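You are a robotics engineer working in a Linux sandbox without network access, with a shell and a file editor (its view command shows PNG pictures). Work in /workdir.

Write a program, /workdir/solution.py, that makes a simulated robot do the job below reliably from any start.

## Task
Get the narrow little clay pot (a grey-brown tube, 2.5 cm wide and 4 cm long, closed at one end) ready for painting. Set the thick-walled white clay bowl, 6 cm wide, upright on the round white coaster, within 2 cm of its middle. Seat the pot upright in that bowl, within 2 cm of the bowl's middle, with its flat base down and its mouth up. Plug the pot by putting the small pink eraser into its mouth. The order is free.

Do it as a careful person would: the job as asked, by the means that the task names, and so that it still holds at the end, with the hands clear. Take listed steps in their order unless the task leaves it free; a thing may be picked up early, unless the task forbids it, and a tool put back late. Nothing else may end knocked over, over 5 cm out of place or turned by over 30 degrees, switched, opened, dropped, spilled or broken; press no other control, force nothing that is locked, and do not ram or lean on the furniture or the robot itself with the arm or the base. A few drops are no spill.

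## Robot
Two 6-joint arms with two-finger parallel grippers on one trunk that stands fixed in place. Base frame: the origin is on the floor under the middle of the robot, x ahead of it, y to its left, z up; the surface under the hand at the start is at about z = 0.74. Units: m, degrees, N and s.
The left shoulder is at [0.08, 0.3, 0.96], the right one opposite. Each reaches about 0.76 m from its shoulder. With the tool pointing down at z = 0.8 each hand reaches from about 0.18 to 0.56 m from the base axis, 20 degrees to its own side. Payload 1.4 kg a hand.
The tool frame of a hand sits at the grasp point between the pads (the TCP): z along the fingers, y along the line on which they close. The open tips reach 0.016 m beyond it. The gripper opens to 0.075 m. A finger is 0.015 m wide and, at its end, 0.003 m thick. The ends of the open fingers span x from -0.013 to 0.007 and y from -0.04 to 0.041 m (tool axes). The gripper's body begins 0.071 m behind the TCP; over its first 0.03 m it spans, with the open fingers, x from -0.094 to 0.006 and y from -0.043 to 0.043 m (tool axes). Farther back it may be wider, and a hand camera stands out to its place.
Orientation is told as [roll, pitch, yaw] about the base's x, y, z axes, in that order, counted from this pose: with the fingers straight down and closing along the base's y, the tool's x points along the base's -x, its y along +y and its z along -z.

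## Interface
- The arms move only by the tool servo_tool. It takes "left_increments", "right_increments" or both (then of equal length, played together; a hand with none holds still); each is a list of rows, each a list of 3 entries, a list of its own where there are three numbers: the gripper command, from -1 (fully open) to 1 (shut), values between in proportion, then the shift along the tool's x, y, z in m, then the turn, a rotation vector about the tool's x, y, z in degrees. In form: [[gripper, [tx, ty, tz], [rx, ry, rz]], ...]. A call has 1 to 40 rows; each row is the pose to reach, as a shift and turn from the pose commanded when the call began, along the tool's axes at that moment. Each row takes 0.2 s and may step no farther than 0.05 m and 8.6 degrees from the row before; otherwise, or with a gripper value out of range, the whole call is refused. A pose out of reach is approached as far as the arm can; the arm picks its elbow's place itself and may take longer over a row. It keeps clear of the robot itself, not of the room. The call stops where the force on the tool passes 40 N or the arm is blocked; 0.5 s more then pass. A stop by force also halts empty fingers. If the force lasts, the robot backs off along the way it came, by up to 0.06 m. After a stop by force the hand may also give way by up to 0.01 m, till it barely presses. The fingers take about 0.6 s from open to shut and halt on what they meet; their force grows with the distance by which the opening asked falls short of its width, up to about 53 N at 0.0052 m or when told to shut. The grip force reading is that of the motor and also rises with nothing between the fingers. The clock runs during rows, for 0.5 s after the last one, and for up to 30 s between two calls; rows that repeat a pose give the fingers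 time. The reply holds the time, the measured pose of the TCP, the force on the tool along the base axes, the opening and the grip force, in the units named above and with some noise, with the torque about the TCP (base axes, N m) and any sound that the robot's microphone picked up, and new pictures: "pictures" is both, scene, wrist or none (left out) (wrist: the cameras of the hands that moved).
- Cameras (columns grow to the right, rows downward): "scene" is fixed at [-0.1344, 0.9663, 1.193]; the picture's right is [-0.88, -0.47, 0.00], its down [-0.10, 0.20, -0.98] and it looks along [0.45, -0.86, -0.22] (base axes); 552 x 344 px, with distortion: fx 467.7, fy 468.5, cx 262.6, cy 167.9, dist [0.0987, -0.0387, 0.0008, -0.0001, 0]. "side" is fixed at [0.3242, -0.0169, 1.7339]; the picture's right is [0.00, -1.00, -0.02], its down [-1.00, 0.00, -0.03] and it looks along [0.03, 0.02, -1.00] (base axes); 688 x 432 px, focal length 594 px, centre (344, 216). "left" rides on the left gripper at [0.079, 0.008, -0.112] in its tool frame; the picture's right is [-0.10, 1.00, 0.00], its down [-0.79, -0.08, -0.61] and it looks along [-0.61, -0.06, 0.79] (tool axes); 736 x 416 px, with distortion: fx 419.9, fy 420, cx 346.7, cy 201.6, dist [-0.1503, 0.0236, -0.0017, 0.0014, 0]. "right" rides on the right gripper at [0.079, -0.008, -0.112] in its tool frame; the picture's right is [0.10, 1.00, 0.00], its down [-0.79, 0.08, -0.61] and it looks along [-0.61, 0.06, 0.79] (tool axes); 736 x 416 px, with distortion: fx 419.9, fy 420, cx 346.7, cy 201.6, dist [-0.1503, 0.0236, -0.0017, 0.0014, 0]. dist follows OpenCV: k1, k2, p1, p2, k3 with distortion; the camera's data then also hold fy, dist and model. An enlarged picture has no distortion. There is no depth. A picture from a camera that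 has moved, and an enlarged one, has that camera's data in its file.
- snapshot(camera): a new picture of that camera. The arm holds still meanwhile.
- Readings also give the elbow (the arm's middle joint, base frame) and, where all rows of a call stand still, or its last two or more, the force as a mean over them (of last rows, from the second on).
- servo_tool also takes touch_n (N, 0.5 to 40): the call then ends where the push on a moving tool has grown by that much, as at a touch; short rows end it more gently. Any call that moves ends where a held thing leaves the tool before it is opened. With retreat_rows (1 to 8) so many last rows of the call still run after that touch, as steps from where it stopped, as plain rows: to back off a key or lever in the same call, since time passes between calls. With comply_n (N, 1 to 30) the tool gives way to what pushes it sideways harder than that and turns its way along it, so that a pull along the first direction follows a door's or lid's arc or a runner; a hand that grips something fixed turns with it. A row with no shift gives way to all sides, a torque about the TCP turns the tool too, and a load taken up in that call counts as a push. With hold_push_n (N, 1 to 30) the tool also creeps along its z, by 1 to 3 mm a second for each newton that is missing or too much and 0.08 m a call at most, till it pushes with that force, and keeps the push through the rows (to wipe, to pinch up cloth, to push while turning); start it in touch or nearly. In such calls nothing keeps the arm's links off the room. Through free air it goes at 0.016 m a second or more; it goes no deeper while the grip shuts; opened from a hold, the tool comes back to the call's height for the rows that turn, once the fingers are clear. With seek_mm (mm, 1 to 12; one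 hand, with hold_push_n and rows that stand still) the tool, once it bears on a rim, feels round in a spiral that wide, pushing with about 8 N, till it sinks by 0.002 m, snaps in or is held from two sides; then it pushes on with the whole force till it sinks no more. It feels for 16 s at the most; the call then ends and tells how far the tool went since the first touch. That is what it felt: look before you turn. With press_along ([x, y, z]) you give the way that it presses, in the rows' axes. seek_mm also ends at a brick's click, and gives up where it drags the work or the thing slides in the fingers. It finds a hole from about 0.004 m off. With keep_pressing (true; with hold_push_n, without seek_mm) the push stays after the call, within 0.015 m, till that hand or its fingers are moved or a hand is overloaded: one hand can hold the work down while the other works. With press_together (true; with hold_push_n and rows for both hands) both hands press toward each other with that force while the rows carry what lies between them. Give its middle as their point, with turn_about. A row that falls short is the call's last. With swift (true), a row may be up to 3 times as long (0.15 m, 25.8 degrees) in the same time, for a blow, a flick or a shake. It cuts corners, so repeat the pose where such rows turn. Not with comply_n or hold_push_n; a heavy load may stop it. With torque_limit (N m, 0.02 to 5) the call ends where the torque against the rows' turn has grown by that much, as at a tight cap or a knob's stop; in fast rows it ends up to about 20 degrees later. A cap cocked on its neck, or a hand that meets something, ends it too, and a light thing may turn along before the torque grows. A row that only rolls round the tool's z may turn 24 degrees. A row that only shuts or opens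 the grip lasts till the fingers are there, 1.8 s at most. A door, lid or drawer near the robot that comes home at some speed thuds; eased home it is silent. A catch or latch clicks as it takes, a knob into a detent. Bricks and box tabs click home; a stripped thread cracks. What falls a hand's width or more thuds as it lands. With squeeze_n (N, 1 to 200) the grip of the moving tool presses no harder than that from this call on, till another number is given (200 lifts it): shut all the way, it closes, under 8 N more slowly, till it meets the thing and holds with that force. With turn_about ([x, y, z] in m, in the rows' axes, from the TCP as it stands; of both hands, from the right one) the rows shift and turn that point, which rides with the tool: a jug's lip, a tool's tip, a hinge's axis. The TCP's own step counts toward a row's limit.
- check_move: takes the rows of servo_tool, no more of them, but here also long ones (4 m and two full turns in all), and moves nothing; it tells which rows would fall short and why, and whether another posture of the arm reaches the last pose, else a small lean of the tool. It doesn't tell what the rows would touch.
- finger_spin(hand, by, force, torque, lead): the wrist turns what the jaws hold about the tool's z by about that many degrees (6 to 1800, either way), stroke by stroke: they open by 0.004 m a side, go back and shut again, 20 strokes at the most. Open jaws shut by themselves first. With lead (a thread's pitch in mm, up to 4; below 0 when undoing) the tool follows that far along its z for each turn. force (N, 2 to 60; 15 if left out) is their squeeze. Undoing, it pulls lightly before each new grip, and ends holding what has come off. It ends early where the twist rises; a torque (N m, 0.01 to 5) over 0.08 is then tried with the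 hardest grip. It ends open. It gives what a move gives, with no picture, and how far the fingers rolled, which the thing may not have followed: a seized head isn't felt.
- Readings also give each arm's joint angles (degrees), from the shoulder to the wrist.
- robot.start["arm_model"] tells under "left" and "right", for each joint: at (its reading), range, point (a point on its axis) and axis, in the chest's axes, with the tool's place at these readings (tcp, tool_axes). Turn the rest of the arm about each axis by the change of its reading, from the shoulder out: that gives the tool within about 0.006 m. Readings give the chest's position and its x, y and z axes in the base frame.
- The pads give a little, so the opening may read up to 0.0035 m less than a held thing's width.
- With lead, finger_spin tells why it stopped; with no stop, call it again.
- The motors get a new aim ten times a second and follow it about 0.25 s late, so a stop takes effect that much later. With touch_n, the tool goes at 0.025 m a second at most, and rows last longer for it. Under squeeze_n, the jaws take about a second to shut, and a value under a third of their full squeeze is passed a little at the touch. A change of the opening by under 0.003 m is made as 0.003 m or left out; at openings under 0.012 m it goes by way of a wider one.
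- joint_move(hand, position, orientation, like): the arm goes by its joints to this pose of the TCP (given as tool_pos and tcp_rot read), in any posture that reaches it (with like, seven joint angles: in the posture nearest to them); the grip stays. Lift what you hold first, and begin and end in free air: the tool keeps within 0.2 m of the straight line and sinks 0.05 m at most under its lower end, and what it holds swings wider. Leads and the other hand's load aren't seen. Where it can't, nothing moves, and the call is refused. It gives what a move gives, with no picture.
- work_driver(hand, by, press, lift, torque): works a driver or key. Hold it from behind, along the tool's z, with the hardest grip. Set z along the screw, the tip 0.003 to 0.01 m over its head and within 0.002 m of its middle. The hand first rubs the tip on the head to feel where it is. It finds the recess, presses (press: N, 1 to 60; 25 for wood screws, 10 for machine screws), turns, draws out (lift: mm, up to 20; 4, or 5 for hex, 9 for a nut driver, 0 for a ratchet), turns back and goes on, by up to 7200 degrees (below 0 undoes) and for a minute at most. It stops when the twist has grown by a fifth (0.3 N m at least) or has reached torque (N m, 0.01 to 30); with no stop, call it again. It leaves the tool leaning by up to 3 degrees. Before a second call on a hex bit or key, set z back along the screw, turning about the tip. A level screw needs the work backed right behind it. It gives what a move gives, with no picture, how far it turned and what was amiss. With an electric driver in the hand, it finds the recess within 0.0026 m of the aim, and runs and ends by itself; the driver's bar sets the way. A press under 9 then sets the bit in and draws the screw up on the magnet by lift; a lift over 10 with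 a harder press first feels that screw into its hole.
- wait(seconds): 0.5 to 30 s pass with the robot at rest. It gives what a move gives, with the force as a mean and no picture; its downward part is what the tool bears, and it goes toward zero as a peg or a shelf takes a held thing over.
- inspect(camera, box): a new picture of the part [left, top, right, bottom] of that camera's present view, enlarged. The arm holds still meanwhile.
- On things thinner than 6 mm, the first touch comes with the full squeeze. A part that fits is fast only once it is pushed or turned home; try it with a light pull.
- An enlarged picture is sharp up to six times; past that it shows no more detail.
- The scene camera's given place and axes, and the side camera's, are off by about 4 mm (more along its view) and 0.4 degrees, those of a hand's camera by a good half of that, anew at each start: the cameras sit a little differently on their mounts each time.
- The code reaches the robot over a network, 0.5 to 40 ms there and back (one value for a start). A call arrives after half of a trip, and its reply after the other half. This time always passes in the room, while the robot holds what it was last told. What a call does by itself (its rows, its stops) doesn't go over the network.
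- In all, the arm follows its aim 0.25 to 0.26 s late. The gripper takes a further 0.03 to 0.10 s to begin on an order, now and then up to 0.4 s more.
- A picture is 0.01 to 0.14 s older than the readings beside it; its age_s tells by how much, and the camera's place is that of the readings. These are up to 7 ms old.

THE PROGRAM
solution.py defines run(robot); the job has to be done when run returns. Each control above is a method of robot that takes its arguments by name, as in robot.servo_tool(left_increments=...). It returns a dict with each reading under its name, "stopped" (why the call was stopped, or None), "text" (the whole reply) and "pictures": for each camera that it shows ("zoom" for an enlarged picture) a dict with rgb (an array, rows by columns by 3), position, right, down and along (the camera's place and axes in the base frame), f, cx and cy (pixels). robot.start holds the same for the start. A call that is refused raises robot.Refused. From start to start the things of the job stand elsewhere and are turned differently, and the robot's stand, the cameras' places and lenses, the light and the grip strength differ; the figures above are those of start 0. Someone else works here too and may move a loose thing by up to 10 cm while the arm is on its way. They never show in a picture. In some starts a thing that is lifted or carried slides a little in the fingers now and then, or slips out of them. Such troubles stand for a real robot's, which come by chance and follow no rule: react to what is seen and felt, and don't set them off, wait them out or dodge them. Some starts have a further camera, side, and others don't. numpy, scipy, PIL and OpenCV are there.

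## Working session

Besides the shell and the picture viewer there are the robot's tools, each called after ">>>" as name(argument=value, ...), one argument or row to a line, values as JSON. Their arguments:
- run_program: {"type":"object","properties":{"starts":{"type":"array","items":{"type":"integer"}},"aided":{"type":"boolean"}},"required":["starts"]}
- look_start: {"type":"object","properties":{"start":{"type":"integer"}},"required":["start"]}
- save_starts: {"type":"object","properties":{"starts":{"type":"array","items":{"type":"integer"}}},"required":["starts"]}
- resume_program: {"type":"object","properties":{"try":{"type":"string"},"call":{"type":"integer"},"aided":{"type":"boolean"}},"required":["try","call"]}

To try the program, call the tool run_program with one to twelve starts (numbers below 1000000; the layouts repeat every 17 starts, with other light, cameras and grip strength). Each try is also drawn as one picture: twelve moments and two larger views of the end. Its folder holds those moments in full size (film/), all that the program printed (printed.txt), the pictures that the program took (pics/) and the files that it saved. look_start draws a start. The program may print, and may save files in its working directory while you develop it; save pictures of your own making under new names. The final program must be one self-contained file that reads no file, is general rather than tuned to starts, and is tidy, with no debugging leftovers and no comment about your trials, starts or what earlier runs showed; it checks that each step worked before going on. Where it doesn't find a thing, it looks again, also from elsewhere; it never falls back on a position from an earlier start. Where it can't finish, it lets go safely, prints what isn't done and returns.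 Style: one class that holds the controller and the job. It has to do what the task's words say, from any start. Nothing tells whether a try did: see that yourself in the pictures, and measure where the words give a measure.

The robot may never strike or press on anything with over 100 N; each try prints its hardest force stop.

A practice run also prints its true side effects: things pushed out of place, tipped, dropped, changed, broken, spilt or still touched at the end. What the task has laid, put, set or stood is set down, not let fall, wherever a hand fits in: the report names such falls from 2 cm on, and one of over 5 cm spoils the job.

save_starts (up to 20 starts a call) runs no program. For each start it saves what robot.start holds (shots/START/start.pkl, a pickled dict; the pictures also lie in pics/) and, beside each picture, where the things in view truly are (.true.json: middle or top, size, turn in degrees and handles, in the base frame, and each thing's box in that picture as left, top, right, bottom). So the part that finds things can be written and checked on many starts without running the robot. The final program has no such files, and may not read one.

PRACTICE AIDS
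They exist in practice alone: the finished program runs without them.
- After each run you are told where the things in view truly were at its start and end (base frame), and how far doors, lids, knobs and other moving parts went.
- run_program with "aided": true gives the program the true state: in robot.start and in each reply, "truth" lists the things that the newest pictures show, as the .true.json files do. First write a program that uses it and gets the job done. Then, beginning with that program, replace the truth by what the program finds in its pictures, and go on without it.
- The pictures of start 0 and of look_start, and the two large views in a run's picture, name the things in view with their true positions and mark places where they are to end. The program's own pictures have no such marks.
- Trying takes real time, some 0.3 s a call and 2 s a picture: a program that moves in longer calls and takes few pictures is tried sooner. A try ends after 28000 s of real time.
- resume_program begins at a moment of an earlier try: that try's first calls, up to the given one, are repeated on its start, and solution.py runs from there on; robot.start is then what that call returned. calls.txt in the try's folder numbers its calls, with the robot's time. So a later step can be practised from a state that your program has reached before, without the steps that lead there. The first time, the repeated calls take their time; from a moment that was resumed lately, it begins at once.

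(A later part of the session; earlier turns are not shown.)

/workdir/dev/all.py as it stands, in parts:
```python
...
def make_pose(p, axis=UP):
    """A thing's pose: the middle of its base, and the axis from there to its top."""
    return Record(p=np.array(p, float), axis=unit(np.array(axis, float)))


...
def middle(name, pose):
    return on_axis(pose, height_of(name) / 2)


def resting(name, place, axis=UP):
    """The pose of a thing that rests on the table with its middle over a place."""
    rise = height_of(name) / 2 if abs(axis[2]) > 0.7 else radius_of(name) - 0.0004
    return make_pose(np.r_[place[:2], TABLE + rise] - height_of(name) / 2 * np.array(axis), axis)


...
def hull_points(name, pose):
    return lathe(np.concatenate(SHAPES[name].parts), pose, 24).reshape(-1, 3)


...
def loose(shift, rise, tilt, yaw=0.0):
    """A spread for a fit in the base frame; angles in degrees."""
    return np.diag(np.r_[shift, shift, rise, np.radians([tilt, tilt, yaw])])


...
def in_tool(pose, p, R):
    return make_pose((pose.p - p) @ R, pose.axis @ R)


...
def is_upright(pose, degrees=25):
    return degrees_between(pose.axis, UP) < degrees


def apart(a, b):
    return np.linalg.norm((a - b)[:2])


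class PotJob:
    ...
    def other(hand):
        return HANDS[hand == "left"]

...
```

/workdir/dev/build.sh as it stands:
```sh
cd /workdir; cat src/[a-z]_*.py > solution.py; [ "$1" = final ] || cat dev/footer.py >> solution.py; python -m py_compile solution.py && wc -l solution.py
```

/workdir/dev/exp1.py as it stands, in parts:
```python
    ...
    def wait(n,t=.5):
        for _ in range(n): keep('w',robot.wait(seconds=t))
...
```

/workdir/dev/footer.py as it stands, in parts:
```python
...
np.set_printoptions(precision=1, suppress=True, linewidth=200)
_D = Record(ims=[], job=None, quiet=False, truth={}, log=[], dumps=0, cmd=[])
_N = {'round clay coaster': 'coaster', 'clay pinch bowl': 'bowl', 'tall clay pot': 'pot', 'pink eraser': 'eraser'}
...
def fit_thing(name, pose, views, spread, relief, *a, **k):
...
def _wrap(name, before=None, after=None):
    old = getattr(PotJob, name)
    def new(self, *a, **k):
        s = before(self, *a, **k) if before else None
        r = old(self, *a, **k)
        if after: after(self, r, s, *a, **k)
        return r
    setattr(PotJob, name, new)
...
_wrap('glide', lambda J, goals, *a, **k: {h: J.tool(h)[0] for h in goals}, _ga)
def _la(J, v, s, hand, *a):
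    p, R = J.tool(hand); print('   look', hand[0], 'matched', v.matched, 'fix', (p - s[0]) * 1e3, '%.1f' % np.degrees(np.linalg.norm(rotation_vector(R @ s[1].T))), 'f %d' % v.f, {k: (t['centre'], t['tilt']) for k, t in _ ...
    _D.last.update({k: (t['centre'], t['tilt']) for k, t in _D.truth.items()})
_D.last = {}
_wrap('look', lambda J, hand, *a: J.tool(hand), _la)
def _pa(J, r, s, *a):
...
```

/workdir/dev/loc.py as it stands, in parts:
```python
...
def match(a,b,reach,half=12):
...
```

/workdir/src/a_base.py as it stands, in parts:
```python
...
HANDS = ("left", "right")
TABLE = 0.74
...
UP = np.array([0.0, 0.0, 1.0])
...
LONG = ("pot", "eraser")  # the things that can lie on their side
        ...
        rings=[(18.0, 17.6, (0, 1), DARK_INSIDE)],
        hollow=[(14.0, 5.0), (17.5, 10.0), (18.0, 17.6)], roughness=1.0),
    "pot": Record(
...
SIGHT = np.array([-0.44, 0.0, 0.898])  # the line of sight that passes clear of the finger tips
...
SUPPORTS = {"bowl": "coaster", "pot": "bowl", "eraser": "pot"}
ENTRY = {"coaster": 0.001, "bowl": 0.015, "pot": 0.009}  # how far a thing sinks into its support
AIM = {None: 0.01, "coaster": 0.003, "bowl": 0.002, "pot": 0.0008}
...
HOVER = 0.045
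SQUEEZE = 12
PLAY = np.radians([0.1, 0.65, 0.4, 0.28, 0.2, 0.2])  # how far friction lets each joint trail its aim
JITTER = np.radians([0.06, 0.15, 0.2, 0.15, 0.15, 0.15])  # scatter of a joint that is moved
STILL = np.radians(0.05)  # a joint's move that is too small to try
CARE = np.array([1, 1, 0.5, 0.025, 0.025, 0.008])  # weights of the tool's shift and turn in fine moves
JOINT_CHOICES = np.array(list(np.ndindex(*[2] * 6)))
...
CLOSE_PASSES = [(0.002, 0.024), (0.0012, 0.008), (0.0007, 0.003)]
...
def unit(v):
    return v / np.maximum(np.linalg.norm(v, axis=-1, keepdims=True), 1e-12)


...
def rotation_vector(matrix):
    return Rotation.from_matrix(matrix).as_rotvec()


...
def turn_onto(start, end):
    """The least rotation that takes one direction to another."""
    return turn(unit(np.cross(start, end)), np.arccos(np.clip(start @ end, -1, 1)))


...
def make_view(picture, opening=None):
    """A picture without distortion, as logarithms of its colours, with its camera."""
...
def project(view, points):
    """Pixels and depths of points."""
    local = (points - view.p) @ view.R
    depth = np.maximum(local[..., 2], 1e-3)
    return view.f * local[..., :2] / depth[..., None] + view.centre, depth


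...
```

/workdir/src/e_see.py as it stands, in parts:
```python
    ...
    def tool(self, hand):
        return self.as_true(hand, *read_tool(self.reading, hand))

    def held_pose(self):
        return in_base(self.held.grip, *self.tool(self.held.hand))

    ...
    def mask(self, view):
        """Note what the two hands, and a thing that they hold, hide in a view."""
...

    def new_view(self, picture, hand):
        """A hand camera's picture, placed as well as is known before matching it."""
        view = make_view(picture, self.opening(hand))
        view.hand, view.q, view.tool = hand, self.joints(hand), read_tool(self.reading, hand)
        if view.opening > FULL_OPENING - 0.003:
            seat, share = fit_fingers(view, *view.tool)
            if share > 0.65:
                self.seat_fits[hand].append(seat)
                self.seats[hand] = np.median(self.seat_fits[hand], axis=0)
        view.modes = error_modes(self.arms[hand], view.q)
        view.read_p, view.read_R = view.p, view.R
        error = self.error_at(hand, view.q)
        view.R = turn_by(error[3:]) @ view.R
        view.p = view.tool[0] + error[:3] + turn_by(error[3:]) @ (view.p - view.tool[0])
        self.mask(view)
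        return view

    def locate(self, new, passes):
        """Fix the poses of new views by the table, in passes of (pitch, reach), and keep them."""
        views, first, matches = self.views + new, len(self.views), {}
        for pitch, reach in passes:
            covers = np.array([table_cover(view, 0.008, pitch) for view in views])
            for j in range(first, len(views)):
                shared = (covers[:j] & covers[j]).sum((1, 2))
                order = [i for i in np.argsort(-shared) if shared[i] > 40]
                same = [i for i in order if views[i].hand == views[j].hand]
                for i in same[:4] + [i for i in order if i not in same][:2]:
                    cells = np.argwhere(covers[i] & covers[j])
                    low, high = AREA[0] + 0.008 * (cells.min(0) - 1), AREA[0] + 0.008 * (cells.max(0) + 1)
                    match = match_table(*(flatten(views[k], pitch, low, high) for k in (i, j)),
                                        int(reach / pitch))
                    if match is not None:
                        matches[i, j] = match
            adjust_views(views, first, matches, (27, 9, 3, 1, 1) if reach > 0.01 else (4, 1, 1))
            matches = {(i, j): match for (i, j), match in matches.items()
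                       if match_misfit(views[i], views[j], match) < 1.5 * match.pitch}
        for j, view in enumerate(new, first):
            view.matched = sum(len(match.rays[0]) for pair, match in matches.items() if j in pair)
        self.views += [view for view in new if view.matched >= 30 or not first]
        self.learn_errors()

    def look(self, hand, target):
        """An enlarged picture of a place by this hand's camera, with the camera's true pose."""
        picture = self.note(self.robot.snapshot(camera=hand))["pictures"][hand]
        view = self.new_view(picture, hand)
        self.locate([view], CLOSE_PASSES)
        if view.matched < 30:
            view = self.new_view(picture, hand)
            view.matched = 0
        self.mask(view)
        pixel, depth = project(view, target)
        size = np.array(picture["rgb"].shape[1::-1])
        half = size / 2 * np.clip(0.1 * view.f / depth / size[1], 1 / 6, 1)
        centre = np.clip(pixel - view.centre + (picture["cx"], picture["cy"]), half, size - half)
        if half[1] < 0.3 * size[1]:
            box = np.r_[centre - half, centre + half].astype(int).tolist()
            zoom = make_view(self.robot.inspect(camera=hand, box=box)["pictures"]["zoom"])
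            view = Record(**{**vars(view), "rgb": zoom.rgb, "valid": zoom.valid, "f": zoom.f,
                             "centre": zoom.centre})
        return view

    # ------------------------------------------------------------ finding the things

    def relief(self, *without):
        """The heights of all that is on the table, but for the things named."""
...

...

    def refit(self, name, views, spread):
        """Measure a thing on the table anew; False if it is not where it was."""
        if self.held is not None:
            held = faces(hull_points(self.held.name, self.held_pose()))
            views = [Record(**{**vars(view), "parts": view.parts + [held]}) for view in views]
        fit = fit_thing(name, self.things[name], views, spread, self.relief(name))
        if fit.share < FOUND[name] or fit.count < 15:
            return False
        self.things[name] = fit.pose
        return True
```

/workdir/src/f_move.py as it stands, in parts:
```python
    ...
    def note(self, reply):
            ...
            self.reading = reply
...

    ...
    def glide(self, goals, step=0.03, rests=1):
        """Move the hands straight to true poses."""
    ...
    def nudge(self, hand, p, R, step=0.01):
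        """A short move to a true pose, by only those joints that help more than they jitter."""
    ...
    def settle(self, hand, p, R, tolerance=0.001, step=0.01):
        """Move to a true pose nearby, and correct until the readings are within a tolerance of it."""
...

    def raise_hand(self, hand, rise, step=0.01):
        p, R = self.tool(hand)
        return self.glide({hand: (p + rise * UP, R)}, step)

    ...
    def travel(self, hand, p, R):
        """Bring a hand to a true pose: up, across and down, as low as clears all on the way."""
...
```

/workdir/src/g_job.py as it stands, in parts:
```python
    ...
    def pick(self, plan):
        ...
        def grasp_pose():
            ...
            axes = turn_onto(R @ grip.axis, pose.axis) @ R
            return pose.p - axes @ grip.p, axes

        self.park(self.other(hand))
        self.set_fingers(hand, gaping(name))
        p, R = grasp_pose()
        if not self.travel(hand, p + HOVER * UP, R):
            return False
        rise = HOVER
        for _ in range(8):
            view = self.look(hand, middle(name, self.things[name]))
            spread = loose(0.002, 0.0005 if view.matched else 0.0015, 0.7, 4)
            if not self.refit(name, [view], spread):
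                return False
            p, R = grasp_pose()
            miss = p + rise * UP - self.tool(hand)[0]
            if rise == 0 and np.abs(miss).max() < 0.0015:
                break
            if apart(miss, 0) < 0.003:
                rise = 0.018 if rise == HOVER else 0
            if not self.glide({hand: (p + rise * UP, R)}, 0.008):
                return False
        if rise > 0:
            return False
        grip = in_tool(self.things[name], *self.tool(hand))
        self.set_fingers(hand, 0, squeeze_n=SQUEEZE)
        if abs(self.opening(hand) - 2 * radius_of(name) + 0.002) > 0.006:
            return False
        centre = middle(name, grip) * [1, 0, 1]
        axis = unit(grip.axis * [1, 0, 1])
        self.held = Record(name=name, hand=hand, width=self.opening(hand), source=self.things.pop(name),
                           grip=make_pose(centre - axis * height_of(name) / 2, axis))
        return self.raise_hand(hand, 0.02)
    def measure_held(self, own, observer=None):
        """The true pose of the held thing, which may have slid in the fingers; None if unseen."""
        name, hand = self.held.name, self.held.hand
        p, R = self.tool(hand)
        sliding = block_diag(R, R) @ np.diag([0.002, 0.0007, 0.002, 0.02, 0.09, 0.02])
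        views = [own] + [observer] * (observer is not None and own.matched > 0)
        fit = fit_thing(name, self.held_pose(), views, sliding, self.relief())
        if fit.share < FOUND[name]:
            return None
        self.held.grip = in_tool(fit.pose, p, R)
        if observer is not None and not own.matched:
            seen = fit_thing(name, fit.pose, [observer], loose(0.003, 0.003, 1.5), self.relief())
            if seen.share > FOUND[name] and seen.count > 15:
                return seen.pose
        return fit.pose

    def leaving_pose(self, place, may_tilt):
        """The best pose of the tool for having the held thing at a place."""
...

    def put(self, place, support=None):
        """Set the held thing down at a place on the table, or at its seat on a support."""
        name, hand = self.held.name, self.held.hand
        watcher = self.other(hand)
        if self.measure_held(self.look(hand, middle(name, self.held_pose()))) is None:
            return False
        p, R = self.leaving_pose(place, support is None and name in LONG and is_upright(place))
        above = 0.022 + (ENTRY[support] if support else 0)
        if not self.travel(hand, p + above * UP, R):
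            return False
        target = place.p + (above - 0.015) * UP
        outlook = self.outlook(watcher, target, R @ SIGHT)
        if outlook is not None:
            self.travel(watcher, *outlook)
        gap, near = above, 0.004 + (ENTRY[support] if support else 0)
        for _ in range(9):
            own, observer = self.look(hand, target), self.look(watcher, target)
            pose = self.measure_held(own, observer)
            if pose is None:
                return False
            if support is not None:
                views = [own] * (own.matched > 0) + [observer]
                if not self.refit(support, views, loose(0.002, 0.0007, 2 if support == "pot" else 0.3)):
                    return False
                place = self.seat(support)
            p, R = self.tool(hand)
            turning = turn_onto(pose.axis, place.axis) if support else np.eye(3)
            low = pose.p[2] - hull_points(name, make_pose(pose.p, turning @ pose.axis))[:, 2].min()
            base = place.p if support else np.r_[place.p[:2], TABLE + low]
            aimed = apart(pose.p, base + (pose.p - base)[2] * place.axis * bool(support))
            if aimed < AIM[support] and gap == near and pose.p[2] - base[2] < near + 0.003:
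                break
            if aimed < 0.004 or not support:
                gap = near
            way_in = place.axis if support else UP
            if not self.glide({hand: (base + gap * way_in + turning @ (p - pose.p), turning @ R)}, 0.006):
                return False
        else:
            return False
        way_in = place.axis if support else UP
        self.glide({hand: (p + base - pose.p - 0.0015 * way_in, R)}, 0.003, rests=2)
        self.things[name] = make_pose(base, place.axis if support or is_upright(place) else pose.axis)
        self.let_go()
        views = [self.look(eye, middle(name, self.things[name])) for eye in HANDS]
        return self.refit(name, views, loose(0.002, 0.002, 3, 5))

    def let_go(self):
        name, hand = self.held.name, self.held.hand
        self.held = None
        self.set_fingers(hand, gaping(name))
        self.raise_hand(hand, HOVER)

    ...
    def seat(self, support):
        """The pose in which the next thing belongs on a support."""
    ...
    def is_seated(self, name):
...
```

```bash
cd /workdir; python - <<'E'
import re
s=open('src/a_base.py').read()
s=s.replace("CARE = np.array([1, 1, 0.5, 0.025, 0.025, 0.008])","CARE = np.array([1, 1, 0.5, 0.035, 0.035, 0.008])")
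s=s.replace("PLAY = np.radians([0.1, 0.65, 0.4, 0.28, 0.2, 0.2])","PLAY = np.radians([0.08, 0.7, 0.35, 0.22, 0.15, 0.2])")
open('src/a_base.py','w').write(s)

s=open('src/e_see.py').read()
a=s.index('    def look(self'); b=s.index('    # ------------------------------------------------------------ finding')
s=s[:a]+'''    def enlarge(self, view, picture, target):
        """The part of a camera's view around a place, enlarged; or the view, if it is that close."""
        pixel, depth = project(view, target)
        size = np.array(picture["rgb"].shape[1::-1])
        half = size / 2 * np.clip(0.1 * view.f / depth / size[1], 1 / 6, 1)
        if half[1] > 0.3 * size[1]:
            return view
        centre = np.clip(pixel - view.centre + (picture["cx"], picture["cy"]), half, size - half)
        box = np.r_[centre - half, centre + half].astype(int).tolist()
        return make_view(self.robot.inspect(camera=view.hand, box=box)["pictures"]["zoom"])

    def look(self, hands, target):
        """Close views of a place by the cameras of these hands, with the cameras' true poses."""
        self.note(self.robot.wait(seconds=0.5))
        pictures = [self.robot.snapshot(camera=hand)["pictures"][hand] for hand in hands]
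        views = [self.new_view(picture, hand) for picture, hand in zip(pictures, hands)]
        zooms = [self.enlarge(view, picture, target) for view, picture in zip(views, pictures)]
        for k, (picture, hand, zoom) in enumerate(zip(pictures, hands, zooms)):
            view = views[k]
            self.locate([view], CLOSE_PASSES)
            if not view.located:
                view = self.new_view(picture, hand)
            self.mask(view)
            views[k] = Record(**{**vars(view), "rgb": zoom.rgb, "valid": zoom.valid, "f": zoom.f,
                                 "centre": zoom.centre})
        return views

'''+s[b:]
s=s.replace('''            view.matched = sum(len(match.rays[0]) for pair, match in matches.items() if j in pair)
        self.views += [view for view in new if view.matched >= 30 or not first]
''','''            view.located = sum(len(match.rays[0]) for pair, match in matches.items() if j in pair) >= 30
        self.views += [view for view in new if view.located or not first]
''')
s=s.replace('''        view.read_p, view.read_R = view.p, view.R
''','''        view.read_p, view.read_R, view.located = view.p, view.R, False
''')
s=s.replace('''    def refit(self, name, views, spread):''','''    def levelled(self, name):
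        """A thing's pose with the height and the tilt that its footing would give it."""
        pose, support = self.things[name], SUPPORTS.get(name)
        if support in self.things and self.is_seated(name):
            return make_pose(np.r_[pose.p[:2], self.seat(support).p[2]])
        axis = pose.axis * ([0, 0, 1] if abs(pose.axis[2]) > 0.7 else [1, 1, 0])
        return resting(name, middle(name, pose), unit(axis))

    def refit(self, name, views, spread):''')
s=s.replace("fit_thing(name, self.things[name], views, spread, self.relief(name))","fit_thing(name, self.levelled(name), views, spread, self.relief(name))")
open('src/e_see.py','w').write(s)

s=open('src/f_move.py').read()
s=s.replace('''    def raise_hand(self, hand, rise, step=0.01):''','''    def sink(self, hand, p, R, way_up, depth):
        """Go down a line, to at most a depth past a true pose, until something bears the hand.

        Returns how far it stays short of that pose, or None if the move was stopped."""
        arm, heights = self.arms[hand], []
        friction = arm.bias.copy(), arm.play
        for _ in range(25):
            heights.append((self.tool(hand)[0] - p) @ way_up)
            if heights[-1] < 0.0007 - depth or len(heights) > 3 and heights[-4] - heights[-1] < 0.0012:
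                break
            if not self.nudge(hand, p + max(heights[-1] - 0.003, -depth - 0.0005) * way_up, R, 0.006):
                return None
            arm.bias, arm.play = friction[0].copy(), friction[1]
        return heights[-1]

    def raise_hand(self, hand, rise, step=0.01):''')
open('src/f_move.py','w').write(s)

s=open('src/g_job.py').read()
a=s.index('        rise = HOVER\n'); b=s.index('        grip = in_tool(self.things[name]')
s=s[:a]+'''        for rise in (HOVER, 0.018, 0):
            for _ in range(3):
                if rise < HOVER and not self.settle(hand, p + rise * UP, R, 0.0012 + 0.05 * rise):
                    return False
                view, = self.look([hand], middle(name, self.things[name]))
                if not self.refit(name, [view], loose(0.002, 0.0005 if view.located else 0.0015, 0.7, 4)):
                    return False
                p, R = grasp_pose()
                if np.abs(p + rise * UP - self.tool(hand)[0]).max() < 0.002 + 0.1 * rise:
                    break
                if rise == HOVER and not self.glide({hand: (p + rise * UP, R)}, 0.01):
                    return False
'''+s[b:]
s=s.replace("own.matched > 0","own.located").replace("not own.matched","not own.located")
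a=s.index('    def put(self'); b=s.index('    def let_go(self')
s=s[:a]+'''    def put(self, place, support=None):
        """Set the held thing down at a place on the table, or at its seat on a support."""
        name, hand = self.held.name, self.held.hand
        watcher = self.other(hand)
        if self.measure_held(*self.look([hand], middle(name, self.held_pose()))) is None:
            return False
        p, R = self.leaving_pose(place, support is None and name in LONG and is_upright(place))
        above = 0.022 + (ENTRY[support] if support else 0)
        if not self.travel(hand, p + above * UP, R):
            return False
        target = place.p + (above - 0.015) * UP
        outlook = self.outlook(watcher, target, R @ SIGHT)
        if outlook is not None:
            self.travel(watcher, *outlook)
        gap, near = above, 0.004 + (ENTRY[support] if support else 0)
        for _ in range(9):
            own, observer = self.look([hand, watcher], target)
            pose = self.measure_held(own, observer)
            if pose is None:
                return False
            if support is not None:
                views = [own] * own.located + [observer]
                if not self.refit(support, views, loose(0.002, 0.0007, 2 if support == "pot" else 0.3)):
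                    return False
                place = self.seat(support)
            p, R = self.tool(hand)
            way_up = place.axis if support else UP
            turning = turn_onto(pose.axis, place.axis) if support else np.eye(3)
            low = pose.p[2] - hull_points(name, make_pose(pose.p, turning @ pose.axis))[:, 2].min()
            base = place.p if support else np.r_[place.p[:2], TABLE + low]
            p, R = base + turning @ (p - pose.p), turning @ R
            height = (pose.p - base) @ way_up
            aside = apart(pose.p, base + height * way_up)
            if aside < AIM[support] and height < near + 0.003:
                break
            if aside < 0.006 or not support:
                gap = near
            if not self.settle(hand, p + gap * way_up, R, min(0.7 * AIM[support], 0.002), 0.006):
                return False
        else:
            return False
        short = self.sink(hand, p, R, way_up, 0.0 if support == "pot" else 0.004)
        if short is None or short > 0.004:
            return False
        self.things[name] = make_pose(base, place.axis if support or is_upright(place) else pose.axis)
        self.let_go()
        return self.refit(name, self.look(HANDS, middle(name, self.things[name])), loose(0.002, 0.002, 3, 5))

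'''+s[b:]
open('src/g_job.py','w').write(s)

s=open('dev/footer.py').read()
s=s.replace("_D = Record(","_LOG = open('log.txt', 'w'); _print = print\ndef print(*a, **k):\n    _print(*a, **k, file=_LOG, flush=True)\n    if str(a[0])[:1] not in ' SP': _print(*a, **k)\n_D = Record(",1)
a=s.index('def _la('); b=s.index('_D.last = {}')
s=s[:a]+'''def _news():
    n = {k: (t['centre'], t['tilt']) for k, t in _D.truth.items() if _D.last.get(k) != (t['centre'], t['tilt'])}; _D.last.update(n); return n or ''
def _la(J, V, s, hands, *a):
    out = []
    for v, (p0, R0) in zip(V, s):
        p, R = J.tool(v.hand); out += [v.hand[0] + ('' if v.located else ' UNLOCATED'), (p - p0) * 1e3, '%.1f' % np.degrees(np.linalg.norm(rotation_vector(R @ R0.T)))]
    print('   look', *out, _news())
'''+s[b:]
s=s.replace("_wrap('look', lambda J, hand, *a: J.tool(hand), _la)","""_wrap('look', lambda J, hands, *a: [J.tool(h) for h in hands], _la)
def _ea(J, r, s, h, p, R, *a):
    q, Q = J.tool(h); print('  settle', h[0], 'by', (p - s[0]) * 1e3, 'miss', (q - p) * 1e3, '%.1f' % np.degrees(np.linalg.norm(rotation_vector(Q @ R.T))), 'calls', len(_D.cmd) - s[1], '' if r else 'FALSE')
_wrap('settle', lambda J, h, *a: (J.tool(h)[0], len(_D.cmd)), _ea)
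def _kb(J, h, p, *a): _D.trace = []; return p
def _ka(J, r, s, *a): print('  sink', None if r is None else '%.1f' % (r * 1e3), *[(t - s) * 1e3 for t in _D.trace]); _D.trace = []
_D.trace = []
_wrap('sink', _kb, _ka)
_wrap('nudge', None, lambda J, r, s, h, *a: _D.trace.append(J.tool(h)[0]))""")
open('dev/footer.py','w').write(s)
E
sh dev/build.sh
```

```text
1672 solution.py
```

>>> run_program(
  starts=[14],
  aided=true,
)

```text
start 14: the program ran to its end; ended at 186 s after 151 calls; force stops 0; side effects: none; picture: runs/013_start14/film.png
truly, at the start (base frame, m): clay pinch bowl middle [0.647, 0.316, 0.751], turned -62.0 degrees; round clay coaster middle [0.564, 0.051, 0.744], turned -123.0 degrees; tall clay pot middle [0.556, -0.009, 0.76], turned -73.0 degrees; pink eraser middle [0.6, 0.237, 0.753], turned 161.0 degrees; round sponge middle [0.583, -0.351, 0.754]; front end flap middle [0.668, -0.241, 0.892], turned to 22.0 degrees (shut -90.0, open 22.0); terracotta clay pack middle [0.56, -0.1, 0.755], turned -90.0 degrees; lump of soft clay middle [0.52, 0.735, 0.766]; yellow slip cup middle [0.635, -0.121, 0.756], turned -90.0 degrees; canvas board middle [0.545, 0.73, 0.746], turned -90.0 degrees; clay pack middle [0.728, -0.234, 0.774], turned -85.0 degrees; sanding sponge middle [0.543, 0.373, 0.753]; clay roller middle [0.605, 0.73, 0.765], turned -90.0 degrees; green clay shaper middle [0.75, -0.384, 0.745], turned -90.0 degrees; emery cloth middle [0.641, 0.45, 0.743], its own corners [[0.591, 0.476, 0.755], [0.547, 0.404, 0.744], [0.758, 0.437, 0.745], [0.724, 0.484, 0.74]], 100% lying open; far side flap middle [0.808, -0.307, 0.894], turned to 26.0 degrees (shut -90.0, open 26.0)
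truly, at the end (base frame, m): clay pinch bowl middle [0.565, 0.049, 0.757], turned -104.0 degrees; round clay coaster middle [0.565, 0.05, 0.744], turned -122.0 degrees; tall clay pot middle [0.563, 0.051, 0.777], turned 17.0 degrees; pink eraser middle [0.6, 0.237, 0.753], turned 161.0 degrees; sanding sponge middle [0.543, 0.373, 0.753]; round sponge middle [0.583, -0.351, 0.754]; front end flap middle [0.668, -0.241, 0.892], turned to 22.0 degrees (shut -90.0, open 22.0); clay stopper middle [0.561, 0.173, 0.748], turned -90.0 degrees; paper towel middle [0.606, 0.246, 0.74], its own corners [[0.533, 0.325, 0.74], [0.541, 0.142, 0.74], [0.696, 0.154, 0.74], [0.66, 0.366, 0.74]], 100% lying open; emery cloth middle [0.641, 0.45, 0.743], its own corners [[0.591, 0.476, 0.755], [0.547, 0.404, 0.744], [0.758, 0.437, 0.745], [0.724, 0.484, 0.74]], 100% lying open; paper towel middle [0.612, 0.186, 0.741], its own corners [[0.529, 0.32, 0.74], [0.552, 0.012, 0.74], [0.731, 0.093, 0.74], [0.692, 0.331, 0.741]], 100% lying open; terracotta clay pack middle [0.56, -0.1, 0.755], turned -90.0 degrees; small clay dish middle [0.61, 0.147, 0.747], turned -90.0 degrees; yellow slip cup middle [0.635, -0.121, 0.756], turned -90.0 degrees; toothpick middle [0.665, 0.143, 0.742], turned -168.0 degrees; steel modelling tool middle [0.706, 0.231, 0.743], turned 91.0 degrees
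truly, parts that move: front end flap turns from -90 (shut) to 22 (open) degrees: 22 at the start, 22 to 22 on the way, 22 at the end; far side flap turns from -90 (shut) to 26 (open) degrees: 26 at the start, 26 to 26 on the way, 26 at the end; near side flap turns from -90 (shut) to 78 (open) degrees: 78 at the start, 78 to 78 on the way, 78 at the end
failed
time 169 cpu 57
```

```bash
cd /workdir; cat runs/013_start14/log.txt | cut -c1-330
```

```text
SURVEY {'bowl': array([638.4, 323.7, 749.6]), 'coaster': array([556.4,  54.7, 743.6]), 'pot': array([549.4,  -6.3, 760.1]), 'eraser': array([591.4, 241.5, 751.8])} seats {'left': array([ 1.9, -1.2, -1.3]), 'right': array([-2.7,  0.7,  2.1])}
PLAN bowl left lean 35 z [0.56, 0.09, -0.82] -> [556.3  54.8 756.5] [0. 0. 1.] True v 1.05 t 25
  glide r to [ 330. -340.  240.] by [-179.8  -66.   -21.1] miss [ 1.9 -1.   2.1] 0.3 F [ 3.8 -0.6  1.4] w 74.7  
  fingers l 73.2 -> 75.0 force 0.1 
  glide l to [632.5 322.8  66.1] by [ 124.5   41.7 -188.2] miss [-2.3 -1.3  1.1] 0.7 F [-6.8 -0.8  0.2] w 75.0  
   look l [ 3.7 -1.   0.6] 0.7 {'bowl': ([0.647, 0.316, 0.751], 0), 'coaster': ([0.564, 0.051, 0.744], 0), 'pot': ([0.556, -0.009, 0.76], 0), 'eraser': ([0.6, 0.237, 0.753], 0)}
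    fit#0 bowl share 0.64 n 95 moved [-0.8 -1.  -0.2] turned 0.4 tilt 0.4 base [637.5 322.7  -0.2]
  glide l to [631.8 321.7  39.2] by [ -2.1   1.2 -28.6] miss [ 1.9 -0.5  3.5] 0.4 F [1.4 0.7 2.3] w 75.0  
  settle l by [ -2.1   1.2 -28.6] miss [ 0.1  0.2 -0.6] 1.0 calls 3 
   look l [0.2 0.5 0.4] 0.4 
    fit#1 bowl share 0.66 n 108 moved [ 0.1 -0.2 -0.1] turned 0.3 tilt 0.3 base [637.6 322.5  -0.1]
  glide l to [631.8 321.5  21.3] by [ -0.3  -1.  -17.7] miss [ 0.4 -0.2  1.3] 0.4 F [1.1 0.1 2.4] w 75.0  
  settle l by [ -0.3  -1.  -17.7] miss [ 0.4 -0.2  1.3] 0.4 calls 1 
   look l [-0.2  0.9 -1.6] 0.3 
    fit#2 bowl share 0.72 n 104 moved [-0.3 -0.6 -0.2] turned 0.2 tilt 0.2 base [637.3 321.9  -0.2]
  fingers l 0.0 -> 56.7 force 14.1 
  glide l to [631.6 322.3  39.5] by [ 0.  0. 20.] miss [-2.4  1.  -4.9] 0.4 F [ 1.1  0.8 -2.2] w 56.7  
 PICK True
   look l [-0.1  0.1 -0.4] 0.0 {'bowl': ([0.643, 0.319, 0.764], 1)}
    fit#3 bowl share 0.80 n 77 moved [-0.6  0.4  0.3] turned 2.4 tilt 3.0 base [633.1 324.6  13.4]
  glide l to [629.1 323.4  64.2] by [ 0.  0. 30.] miss [-2.9  0.9 -3.7] 0.7 F [-0.9  0.5 -2.9] w 56.7  
  glide l to [552.   57.7  64.2] by [ -74.2 -266.7    3.7] miss [-2.1  2.3 -3. ] 0.8 F [-2.9  2.8  0.1] w 56.4  
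  glide l to [552.   57.7  50.2] by [  2.1  -2.3 -11. ] miss [ 0.   0.8 -0. ] 0.2 F [0.  0.7 2.3] w 56.4  
   look l [ 0.4  4.6 -1. ] 0.6 r [ 0.  -0.3  0. ] 0.1 {'bowl': ([0.566, 0.055, 0.778], 5)}
    fit#4 bowl share 0.80 n 153 moved [ 2.6 -2.2 -1.1] turned 0.7 tilt 1.3 base [559.5  58.3  27.4]
    fit#6 coaster share 0.58 n 180 moved [-0.5 -0.3  0.1] turned 0.1 tilt 0.1 base [555.9  54.4   0.1]
  glide l to [549.   59.6  33.3] by [ -3.4  -3.4 -15.8] miss [-0.3  1.6 -1.5] 0.1 F [ 3.4 -0.9  0.2] w 56.4  
  settle l by [ -3.4  -3.4 -15.8] miss [-0.3  1.6 -1.5] 0.1 calls 1 
   look l [-0.7 -1.  -0. ] 0.1 r [ 0.2 -0.1 -0.1] 0.0 {'bowl': ([0.562, 0.051, 0.759], 6)}
    fit#8 bowl share 0.71 n 143 moved [ 0.5 -0.8 -1.5] turned 1.2 tilt 1.3 base [555.4  54.4   8.6]
    fit#10 coaster share 0.59 n 154 moved [-0.1 -0.4  0. ] turned 0.1 tilt 0.1 base [555.8  54.    0. ]
  sink 1.5 [1.9 0.1 1.8] [ 1.5 -1.5  1.5] [ 1.1 -2.3  1.5]
  fingers l 73.2 -> 72.9 force 0.0 
  glide l to [549.9  59.   76. ] by [ 0.  0. 45.] miss [ 2.  -0.3  3. ] 0.6 F [ 0.3 -1.6 -2.2] w 72.9  
   look l [-0.2 -0.5 -0.5] 0.1 r [ 0.2 -0.2  0.1] 0.0 {'bowl': ([0.564, 0.049, 0.757], 0), 'coaster': ([0.564, 0.05, 0.744], 0)}
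    fit#12 bowl share 0.71 n 204 moved [ 1.9 -1.6 -0. ] turned 1.9 tilt 1.9 base [557.4  52.4   6.5]
 PUT True
PLAN pot left lean 40 z [0.12, -0.63, -0.77] -> [637.   9. 760.] [0. 0. 1.] False v 0.42 t 87
  fingers l 40.6 -> 39.9 force 0.1 
  glide l to [547.7   2.7  83.4] by [ -4.7 -55.4   2.9] miss [2.4 0.1 3.3] 0.8 F [-7.5  3.7 -0.5] w 39.9  
   look l [-0.4  0.6 -0. ] 0.2 
    fit#14 pot share 0.78 n 119 moved [-0.2 -0.1  0.1] turned 0.3 tilt 0.3 base [549.3  -6.5   0.1]
  glide l to [547.6   2.7  56.3] by [ -2.2  -0.7 -30.3] miss [-0.3 -0.7  0.1] 0.2 F [-2.4  1.2  2. ] w 39.9  
  settle l by [ -2.2  -0.7 -30.3] miss [-0.3 -0.7  0.1] 0.2 calls 1 
   look l [-0.2  0.  -0.3] 0.0 
    fit#15 pot share 0.84 n 130 moved [-0.  -0.2 -0. ] turned 0.4 tilt 0.4 base [549.3  -6.6  -0. ]
  glide l to [547.5   2.5  38.3] by [  0.5   0.5 -17.9] miss [-0.1  1.1  0.2] 0.3 F [-2.4  0.6  2.3] w 39.9  
  settle l by [  0.5   0.5 -17.9] miss [-0.1  1.1  0.2] 0.3 calls 1 
   look l [-0.4 -0.4  0.1] 0.1 
    fit#16 pot share 0.84 n 90 moved [ 0.1 -0.1  0. ] turned 0.4 tilt 0.4 base [549.3  -6.8   0. ]
  fingers l 0.0 -> 24.6 force 12.5 
  glide l to [545.6   2.5  55.3] by [ 0.  0. 20.] miss [ 0.8 -0.3 -3.7] 0.1 F [ 0.8 -0.9 -3.5] w 24.6  
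 PICK True
   look l [ 0.  -0.2 -0.4] 0.0 {'pot': ([0.555, -0.01, 0.775], 1)}
    fit#17 pot share 0.87 n 96 moved [-0.7  0.4  2. ] turned 0.6 tilt 0.7 base [547.2  -7.7  14.7]
  glide l to [546.4   2.   91.3] by [ 0.  0. 40.] miss [-0.3  0.1 -1.5] 0.2 F [-0.6  0.  -2.9] w 24.6  
  glide l to [626.3  15.7  91.3] by [80.2 13.7  1.5] miss [-1.2 -0.2 -1.7] 0.5 F [-5.2  3.3  1.8] w 24.6  
  glide l to [626.3  15.7  57.6] by [  1.2   0.2 -32. ] miss [ 0.6 -0.1 -0.3] 0.1 F [0.2 0.  1.6] w 24.6  
   look l [ 0.4  1.1 -0.3] 0.2 r [ 0.2 -0.  -0. ] 0.0 {'pot': ([0.642, 0.009, 0.783], 4)}
    fit#18 pot share 0.86 n 110 moved [-0.8  0.9  1.5] turned 0.6 tilt 4.2 base [637.   11.2  22.9]
  glide l to [627.3  14.5  39. ] by [  0.   -2.2 -18. ] miss [1.1 0.4 0.7] 0.1 F [-4.3  1.9  1.3] w 24.6  
  settle l by [  0.   -2.2 -18. ] miss [1.1 0.4 0.7] 0.1 calls 1 
   look l [ 0.1  0.3 -0.2] 0.0 r [ 0.1 -0.  -0. ] 0.0 {'pot': ([0.643, 0.007, 0.766], 4)}
    fit#20 pot share 0.88 n 112 moved [-0.1  0.1  0.1] turned 0.2 tilt 4.1 base [638.    9.7   5.3]
  sink -0.3 [-0.   0.4  3.3] [-0.9  1.2 -0.2] [ 2.  -1.3  2.2] [-1.   0.5  0.4] [ 0.5  0.3 -0.3]
  fingers l 40.6 -> 40.5 force 0.0 
  glide l to [629.1  13.9  80.4] by [ 0.  0. 45.] miss [0.3 1.  0.3] 0.1 F [-4.   2.7 -2.3] w 40.5  
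   look l [-0.2 -0.4 -0.1] 0.1 r [ 0.1  0.1 -0. ] 0.0 {'pot': ([0.644, 0.005, 0.76], 0)}
    fit#22 pot share 0.75 n 186 moved [ 0.2 -0.6 -0.5] turned 0.6 tilt 0.6 base [637.4   8.2  -0.4]
 PUT True
PLAN pot left lean 40 z [0.56, -0.33, -0.76] -> [557.6  52.4 771.5] [0. 0. 1.] True v 0.52 t 132
  fingers l 40.6 -> 40.5 force 0.0 
  glide l to [631.4  11.8  79.7] by [ 1.9 -2.3 -1.5] miss [-1.8  0.7 -1.5] 0.3 F [-14.    6.7  -0.1] w 40.5  
   look l [ 1.8 -1.   4.5] 0.7 
    fit#24 pot share 0.72 n 119 moved [-0.9  0.4 -0. ] turned 0.1 tilt 0.1 base [636.4   8.8  -0. ]
  glide l to [630.7  12.1  53.2] by [ -0.9   0.6 -29.5] miss [ 1.2 -2.   1.6] 0.4 F [-5.7  3.   2.8] w 40.5  
  settle l by [ -0.9   0.6 -29.5] miss [ 0.5 -0.5  1.9] 1.0 calls 4 
   look l [-0.4  0.8 -0.7] 0.1 
    fit#25 pot share 0.77 n 152 moved [ 0.5 -0.4 -0.2] turned 0.3 tilt 0.3 base [636.9   8.5  -0.2]
  glide l to [631.   11.7  35. ] by [  0.3  -0.7 -19.3] miss [-1.2  1.  -2.5] 0.7 F [-4.1  1.6  1.7] w 40.5  
  settle l by [  0.3  -0.7 -19.3] miss [ 0.2 -0.2  0.2] 0.9 calls 6 
   look l [ 0.   0.2 -0. ] 0.1 
    fit#26 pot share 0.87 n 119 moved [ 0.4 -0.1 -0.4] turned 0.1 tilt 0.1 base [637.2   8.4  -0.4]
  fingers l 0.0 -> 24.6 force 11.8 
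  glide l to [631.5  11.6  56.5] by [ 0.  0. 20.] miss [ 2.6 -0.8  0.5] 0.5 F [ 3.4 -0.7 -2.4] w 24.6  
 PICK True
   look l [-0.3  0.1 -0.2] 0.0 {'pot': ([0.645, 0.004, 0.779], 1)}
    fit#27 pot share 0.83 n 97 moved [-0.5 -0.7 -2.4] turned 1.0 tilt 0.8 base [639.7   6.8  18.9]
  glide l to [633.8  10.9  76.8] by [ 0.  0. 20.] miss [ 2.1 -0.8  4.8] 0.7 F [-0.9  0.3 -2.5] w 24.6  
  glide l to [551.   51.9  86.5] by [-85.   41.8   4.8] miss [-1.  -0.1 -1.5] 0.2 F [ 0.7  0.4 -2.1] w 24.3  
   look l [ 1.   2.1 -0.9] 0.3 r [ 0.  0. -0.] 0.0 {'pot': ([0.563, 0.052, 0.809], 2)}
    fit#28 pot share 0.78 n 160 moved [-1.3  0.6  2.4] turned 1.2 tilt 1.2 base [555.8  55.1  48.5]
    fit#30 bowl share 0.64 n 212 moved [ 1.  -0.2 -0.3] turned 0.1 tilt 0.1 base [558.4  52.2   6.3]
  glide l to [552.8  51.   65.7] by [  1.8  -2.8 -18.3] miss [ 1.3 -0.4  0.5] 0.4 F [ 3.4 -2.   0.6] w 24.3  
  settle l by [  1.8  -2.8 -18.3] miss [ 1.3 -0.4  0.5] 0.4 calls 1 
   look l [ 0.   0.5 -0. ] 0.1 r [0. 0. 0.] 0.0 {'pot': ([0.567, 0.049, 0.792], 1)}
    fit#32 pot share 0.83 n 152 moved [0.4 0.1 0.4] turned 0.4 tilt 0.6 base [559.9  52.2  31.1]
    fit#34 bowl share 0.69 n 171 moved [ 0.1 -0.  -0. ] turned 0.1 tilt 0.1 base [558.4  52.2   6.5]
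  sink 5.9 [ 0.8  0.4 17.9] [ 0.3  0.7 13.7] [ 0.5 -1.6 11.3] [ 0.4 -0.4  9.5] [-0.4 -0.4  8.1] [ 0.5 -0.7  6.1] [ 1.  -0.4  5.8] [ 0.9 -0.4  5.7] [ 1.5 -0.7  5.9]
 PUT False
failed
  fingers l 40.6 -> 40.5 force 0.0 
  glide l to [552.9  50.2  95.5] by [ 0.  0. 45.] miss [0.7 0.2 0.5] 0.1 F [-0.7  1.  -1.6] w 40.5  
  glide l to [330. 340. 240.] by [-223.6  289.6  144. ] miss [ 1.4 -0.6  2.2] 0.9 F [ 1.1 -0.5 -1.4] w 40.5  
time 169 cpu 57
```

```bash
cd /workdir; python - <<'E'
s=open('src/a_base.py').read()
s=s.replace("hollow=[(14.0, 5.0), (17.5, 10.0), (18.0, 17.6)]","hollow=[(15.0, 10.7), (18.0, 17.6)]").replace('"bowl": 0.015,','"bowl": 0.009,')
open('src/a_base.py','w').write(s)
s=open('src/g_job.py').read()
s=s.replace("0.02, 0.09, 0.02])","0.02, 0.09 if name in LONG else 0.015, 0.02])")
open('src/g_job.py','w').write(s)
E
sh dev/build.sh
```

```text
1672 solution.py
```

>>> run_program(
  starts=[14],
  aided=true,
)

```text
start 14: the program ran to its end; ended at 230 s after 189 calls; force stops 0; side effects: none; picture: runs/014_start14/film.png
truly, at the start (base frame, m): clay pinch bowl middle [0.647, 0.316, 0.751], turned -62.0 degrees; round clay coaster middle [0.564, 0.051, 0.744], turned -123.0 degrees; tall clay pot middle [0.556, -0.009, 0.76], turned -73.0 degrees; pink eraser middle [0.6, 0.237, 0.753], turned 161.0 degrees; round sponge middle [0.583, -0.351, 0.754]; front end flap middle [0.668, -0.241, 0.892], turned to 22.0 degrees (shut -90.0, open 22.0); terracotta clay pack middle [0.56, -0.1, 0.755], turned -90.0 degrees; lump of soft clay middle [0.52, 0.735, 0.766]; yellow slip cup middle [0.635, -0.121, 0.756], turned -90.0 degrees; canvas board middle [0.545, 0.73, 0.746], turned -90.0 degrees; clay pack middle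 [0.728, -0.234, 0.774], turned -85.0 degrees; sanding sponge middle [0.543, 0.373, 0.753]; clay roller middle [0.605, 0.73, 0.765], turned -90.0 degrees; green clay shaper middle [0.75, -0.384, 0.745], turned -90.0 degrees; emery cloth middle [0.641, 0.45, 0.743], its own corners [[0.591, 0.476, 0.755], [0.547, 0.404, 0.744], [0.758, 0.437, 0.745], [0.724, 0.484, 0.74]], 100% lying open; far side flap middle [0.808, -0.307, 0.894], turned to 26.0 degrees (shut -90.0, open 26.0)
truly, at the end (base frame, m): clay pinch bowl middle [0.566, 0.049, 0.757], turned -108.0 degrees; round clay coaster middle [0.566, 0.049, 0.744], turned -123.0 degrees; tall clay pot middle [0.563, 0.049, 0.777], turned -37.0 degrees; pink eraser middle [0.561, 0.05, 0.788], turned 128.0 degrees; sanding sponge middle [0.543, 0.373, 0.753]; round sponge middle [0.583, -0.351, 0.754]; front end flap middle [0.668, -0.241, 0.892], turned to 22.0 degrees (shut -90.0, open 22.0); clay stopper middle [0.561, 0.173, 0.748], turned -90.0 degrees; paper towel middle [0.606, 0.246, 0.74], its own corners [[0.533, 0.325, 0.74], [0.541, 0.142, 0.74], [0.696, 0.154, 0.74], [0.66, 0.366, 0.74]], 100% lying open; emery cloth middle [0.641, 0.45, 0.743], its own corners [[0.591, 0.476, 0.755], [0.547, 0.404, 0.744], [0.758, 0.437, 0.745], [0.724, 0.484, 0.74]], 100% lying open; paper towel middle [0.612, 0.186, 0.741], its own corners [[0.529, 0.32, 0.74], [0.552, 0.012, 0.74], [0.731, 0.093, 0.74], [0.692, 0.331, 0.741]], 100% lying open; terracotta clay pack middle [0.56, -0.1, 0.755], turned -90.0 degrees; small clay dish middle [0.61, 0.147, 0.747], turned -90.0 degrees; yellow slip cup middle [0.635, -0.121, 0.756], turned -90.0 degrees; toothpick middle [0.665, 0.143, 0.742], turned -168.0 degrees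; steel modelling tool middle [0.706, 0.231, 0.743], turned 91.0 degrees
truly, parts that move: front end flap turns from -90 (shut) to 22 (open) degrees: 22 at the start, 22 to 22 on the way, 22 at the end; far side flap turns from -90 (shut) to 26 (open) degrees: 26 at the start, 26 to 26 on the way, 26 at the end; near side flap turns from -90 (shut) to 78 (open) degrees: 78 at the start, 78 to 78 on the way, 78 at the end
failed
time 227 cpu 75
```

```bash
cd /workdir; sed -n '/PLAN eraser/,$p' runs/014_start14/log.txt | cut -c1-330; grep -E "sink|PUT|PLAN" runs/014_start14/log.txt | cut -c1-200
```

```text
PLAN eraser left lean 30 z [0.5, 0.08, -0.86] -> [556.1  52.5 800.1] [-0.  0.  1.] True v 0.74 t 178
  fingers l 32.0 -> 31.5 force 0.0 
  glide l to [585.8 240.8  70. ] by [ 32.4 184.5 -24.3] miss [-1.2 -1.3 -2. ] 0.4 F [-5.9  1.5 -0.1] w 31.5  
   look l [-0.  -0.3  0.7] 0.1 
    fit#39 eraser share 0.94 n 72 moved [-0.5 -0.1  0. ] turned 0.2 tilt 0.2 base [590.7 241.5   0. ]
  glide l to [585.4 240.7  43.3] by [  0.9   1.5 -25.3] miss [ 0.8 -0.5 -0.2] 0.3 F [-0.4 -0.6  2.6] w 31.5  
  settle l by [  0.9   1.5 -25.3] miss [ 0.8 -0.5 -0.2] 0.3 calls 1 
   look l [-0.2 -0.4 -0. ] 0.0 
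    fit#40 eraser share 0.95 n 72 moved [-0.  -0.  -0.1] turned 0.1 tilt 0.1 base [590.6 241.5  -0.1]
  glide l to [585.3 240.6  25.2] by [ -0.7   0.9 -17.9] miss [-0.5 -0.3 -0.7] 0.3 F [ 1.  -0.5  2.5] w 31.5  
  settle l by [ -0.7   0.9 -17.9] miss [-0.5 -0.3 -0.7] 0.3 calls 1 
   look l [-0.1 -0.1 -0. ] 0.1 
    fit#41 eraser share 0.94 n 72 moved [ 0.2 -0.1 -0.3] turned 0.1 tilt 0.1 base [590.9 241.5  -0.3]
  fingers l 0.0 -> 15.6 force 10.8 
  glide l to [583.5 241.5  42.3] by [ 0.  0. 20.] miss [1.  0.1 0.9] 0.1 F [ 0.2 -0.7 -3.4] w 15.6  
 PICK True
   look l [-0.  -0.1 -0.3] 0.0 {'eraser': ([0.6, 0.238, 0.772], 1)}
    fit#42 eraser share 0.89 n 41 moved [1.7 0.2 0.7] turned 1.8 tilt 1.6 base [592.4 242.9  18.9]
  glide l to [584.4 241.5  52.9] by [ 0.  0. 10.] miss [-0.3  0.1  0.2] 0.1 F [-1.1 -0.4 -2.3] w 15.6  
  glide l to [549.2  56.5 103. ] by [ -34.9 -185.1   49.8] miss [1.1 1.5 2.1] 0.3 F [-0.9  1.4 -0.1] w 15.3  
   look l [0.7 1.  0.1] 0.2 r [ 0.  0. -0.] 0.0 {'eraser': ([0.566, 0.053, 0.835], 1)}
    fit#43 eraser share 0.70 n 76 moved [0.5 0.5 1.6] turned 3.9 tilt 6.2 base [559.6  55.1  82.9]
    fit#45 pot share 0.64 n 287 moved [-0.9  0.1 -0.4] turned 2.4 tilt 2.4 base [557.7  51.8  17. ]
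  glide l to [548.9  56.   83.8] by [ -2.1  -3.  -21.3] miss [-0.3  0.4 -0.6] 0.1 F [-12.8   6.3  -0.4] w 15.3  
  settle l by [ -2.1  -3.  -21.3] miss [0.2 0.  1. ] 0.2 calls 3 
   look l [ 0.2 -0.  -0.2] 0.0 r [ 0.  0. -0.] 0.0 {'eraser': ([0.564, 0.049, 0.814], 3)}
    fit#47 eraser share 0.73 n 79 moved [ 0.2 -1.2 -0.8] turned 4.0 tilt 1.5 base [556.   51.9  61. ]
    fit#49 pot share 0.63 n 239 moved [-0.8  0.4 -0.5] turned 2.3 tilt 2.3 base [557.7  51.8  16.9]
  sink 3.6 [-2.3  0.9  9.1] [-1.8  0.6  3.6] [-0.2  0.   3.6] [-0.2 -0.1  3.2] [ 0.3 -0.7  3.6]
  fingers l 32.0 -> 32.4 force 0.0 
  glide l to [548.9  56.4 118.3] by [ 0.  0. 45.] miss [0.8 0.9 0.6] 0.2 F [ 0.1  0.5 -1.9] w 32.4  
   look l [-0.  -0.1 -0.2] 0.0 r [ 0.  0. -0.] 0.0 {'bowl': ([0.566, 0.049, 0.757], 0), 'coaster': ([0.566, 0.049, 0.744], 0), 'pot': ([0.563, 0.049, 0.777], 11), 'eraser': ([0.561, 0.05, 0.788], 11)}
    fit#51 eraser share 0.37 n 93 moved [-3.1 -0.6 -0.8] turned 1.2 tilt 1.2 base [553.3  51.9  47.1]
 PUT False
failed
  glide l to [330. 340. 240.] by [-219.8  282.8  121.2] miss [ 0.4 -0.9  0.4] 0.4 F [ 1.5 -0.7 -2.3] w 32.4  
time 227 cpu 75
PLAN bowl left lean 35 z [0.56, 0.09, -0.82] -> [556.   54.9 756.5] [0. 0. 1.] True v 1.05 t 25
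  sink 0.4 [-0.3  0.2  3.6] [ 0.1 -0.   1.3] [1.1 0.5 0.8] [1.1 0.5 0.4] [ 0.7 -0.3  0.4]
 PUT True
PLAN pot left lean 45 z [0.24, -0.67, -0.7] -> [639.  15. 760.] [0. 0. 1.] False v 0.47 t 92
  sink -0.6 [ 0.2 -0.3  0.4] [ 0.5 -0.2 -0.4] [ 0.5 -0.  -0.8] [ 0.6 -0.2 -0.6]
 PUT True
PLAN pot left lean 45 z [0.62, -0.36, -0.7] -> [556.9  53.8 777.1] [0. 0. 1.] True v 1.02 t 135
  sink -0.3 [-1.1  0.3  6.4] [-0.4  1.1  2.6] [0.4 0.1 0.5] [ 1.1 -0.   0.1] [ 0.8 -0.6 -0.1] [ 0.9 -1.1 -0.3]
 PUT True
PLAN eraser left lean 30 z [0.5, 0.08, -0.86] -> [556.1  52.5 800.1] [-0.  0.  1.] True v 0.74 t 178
  sink 3.6 [-2.3  0.9  9.1] [-1.8  0.6  3.6] [-0.2  0.   3.6] [-0.2 -0.1  3.2] [ 0.3 -0.7  3.6]
 PUT False
```

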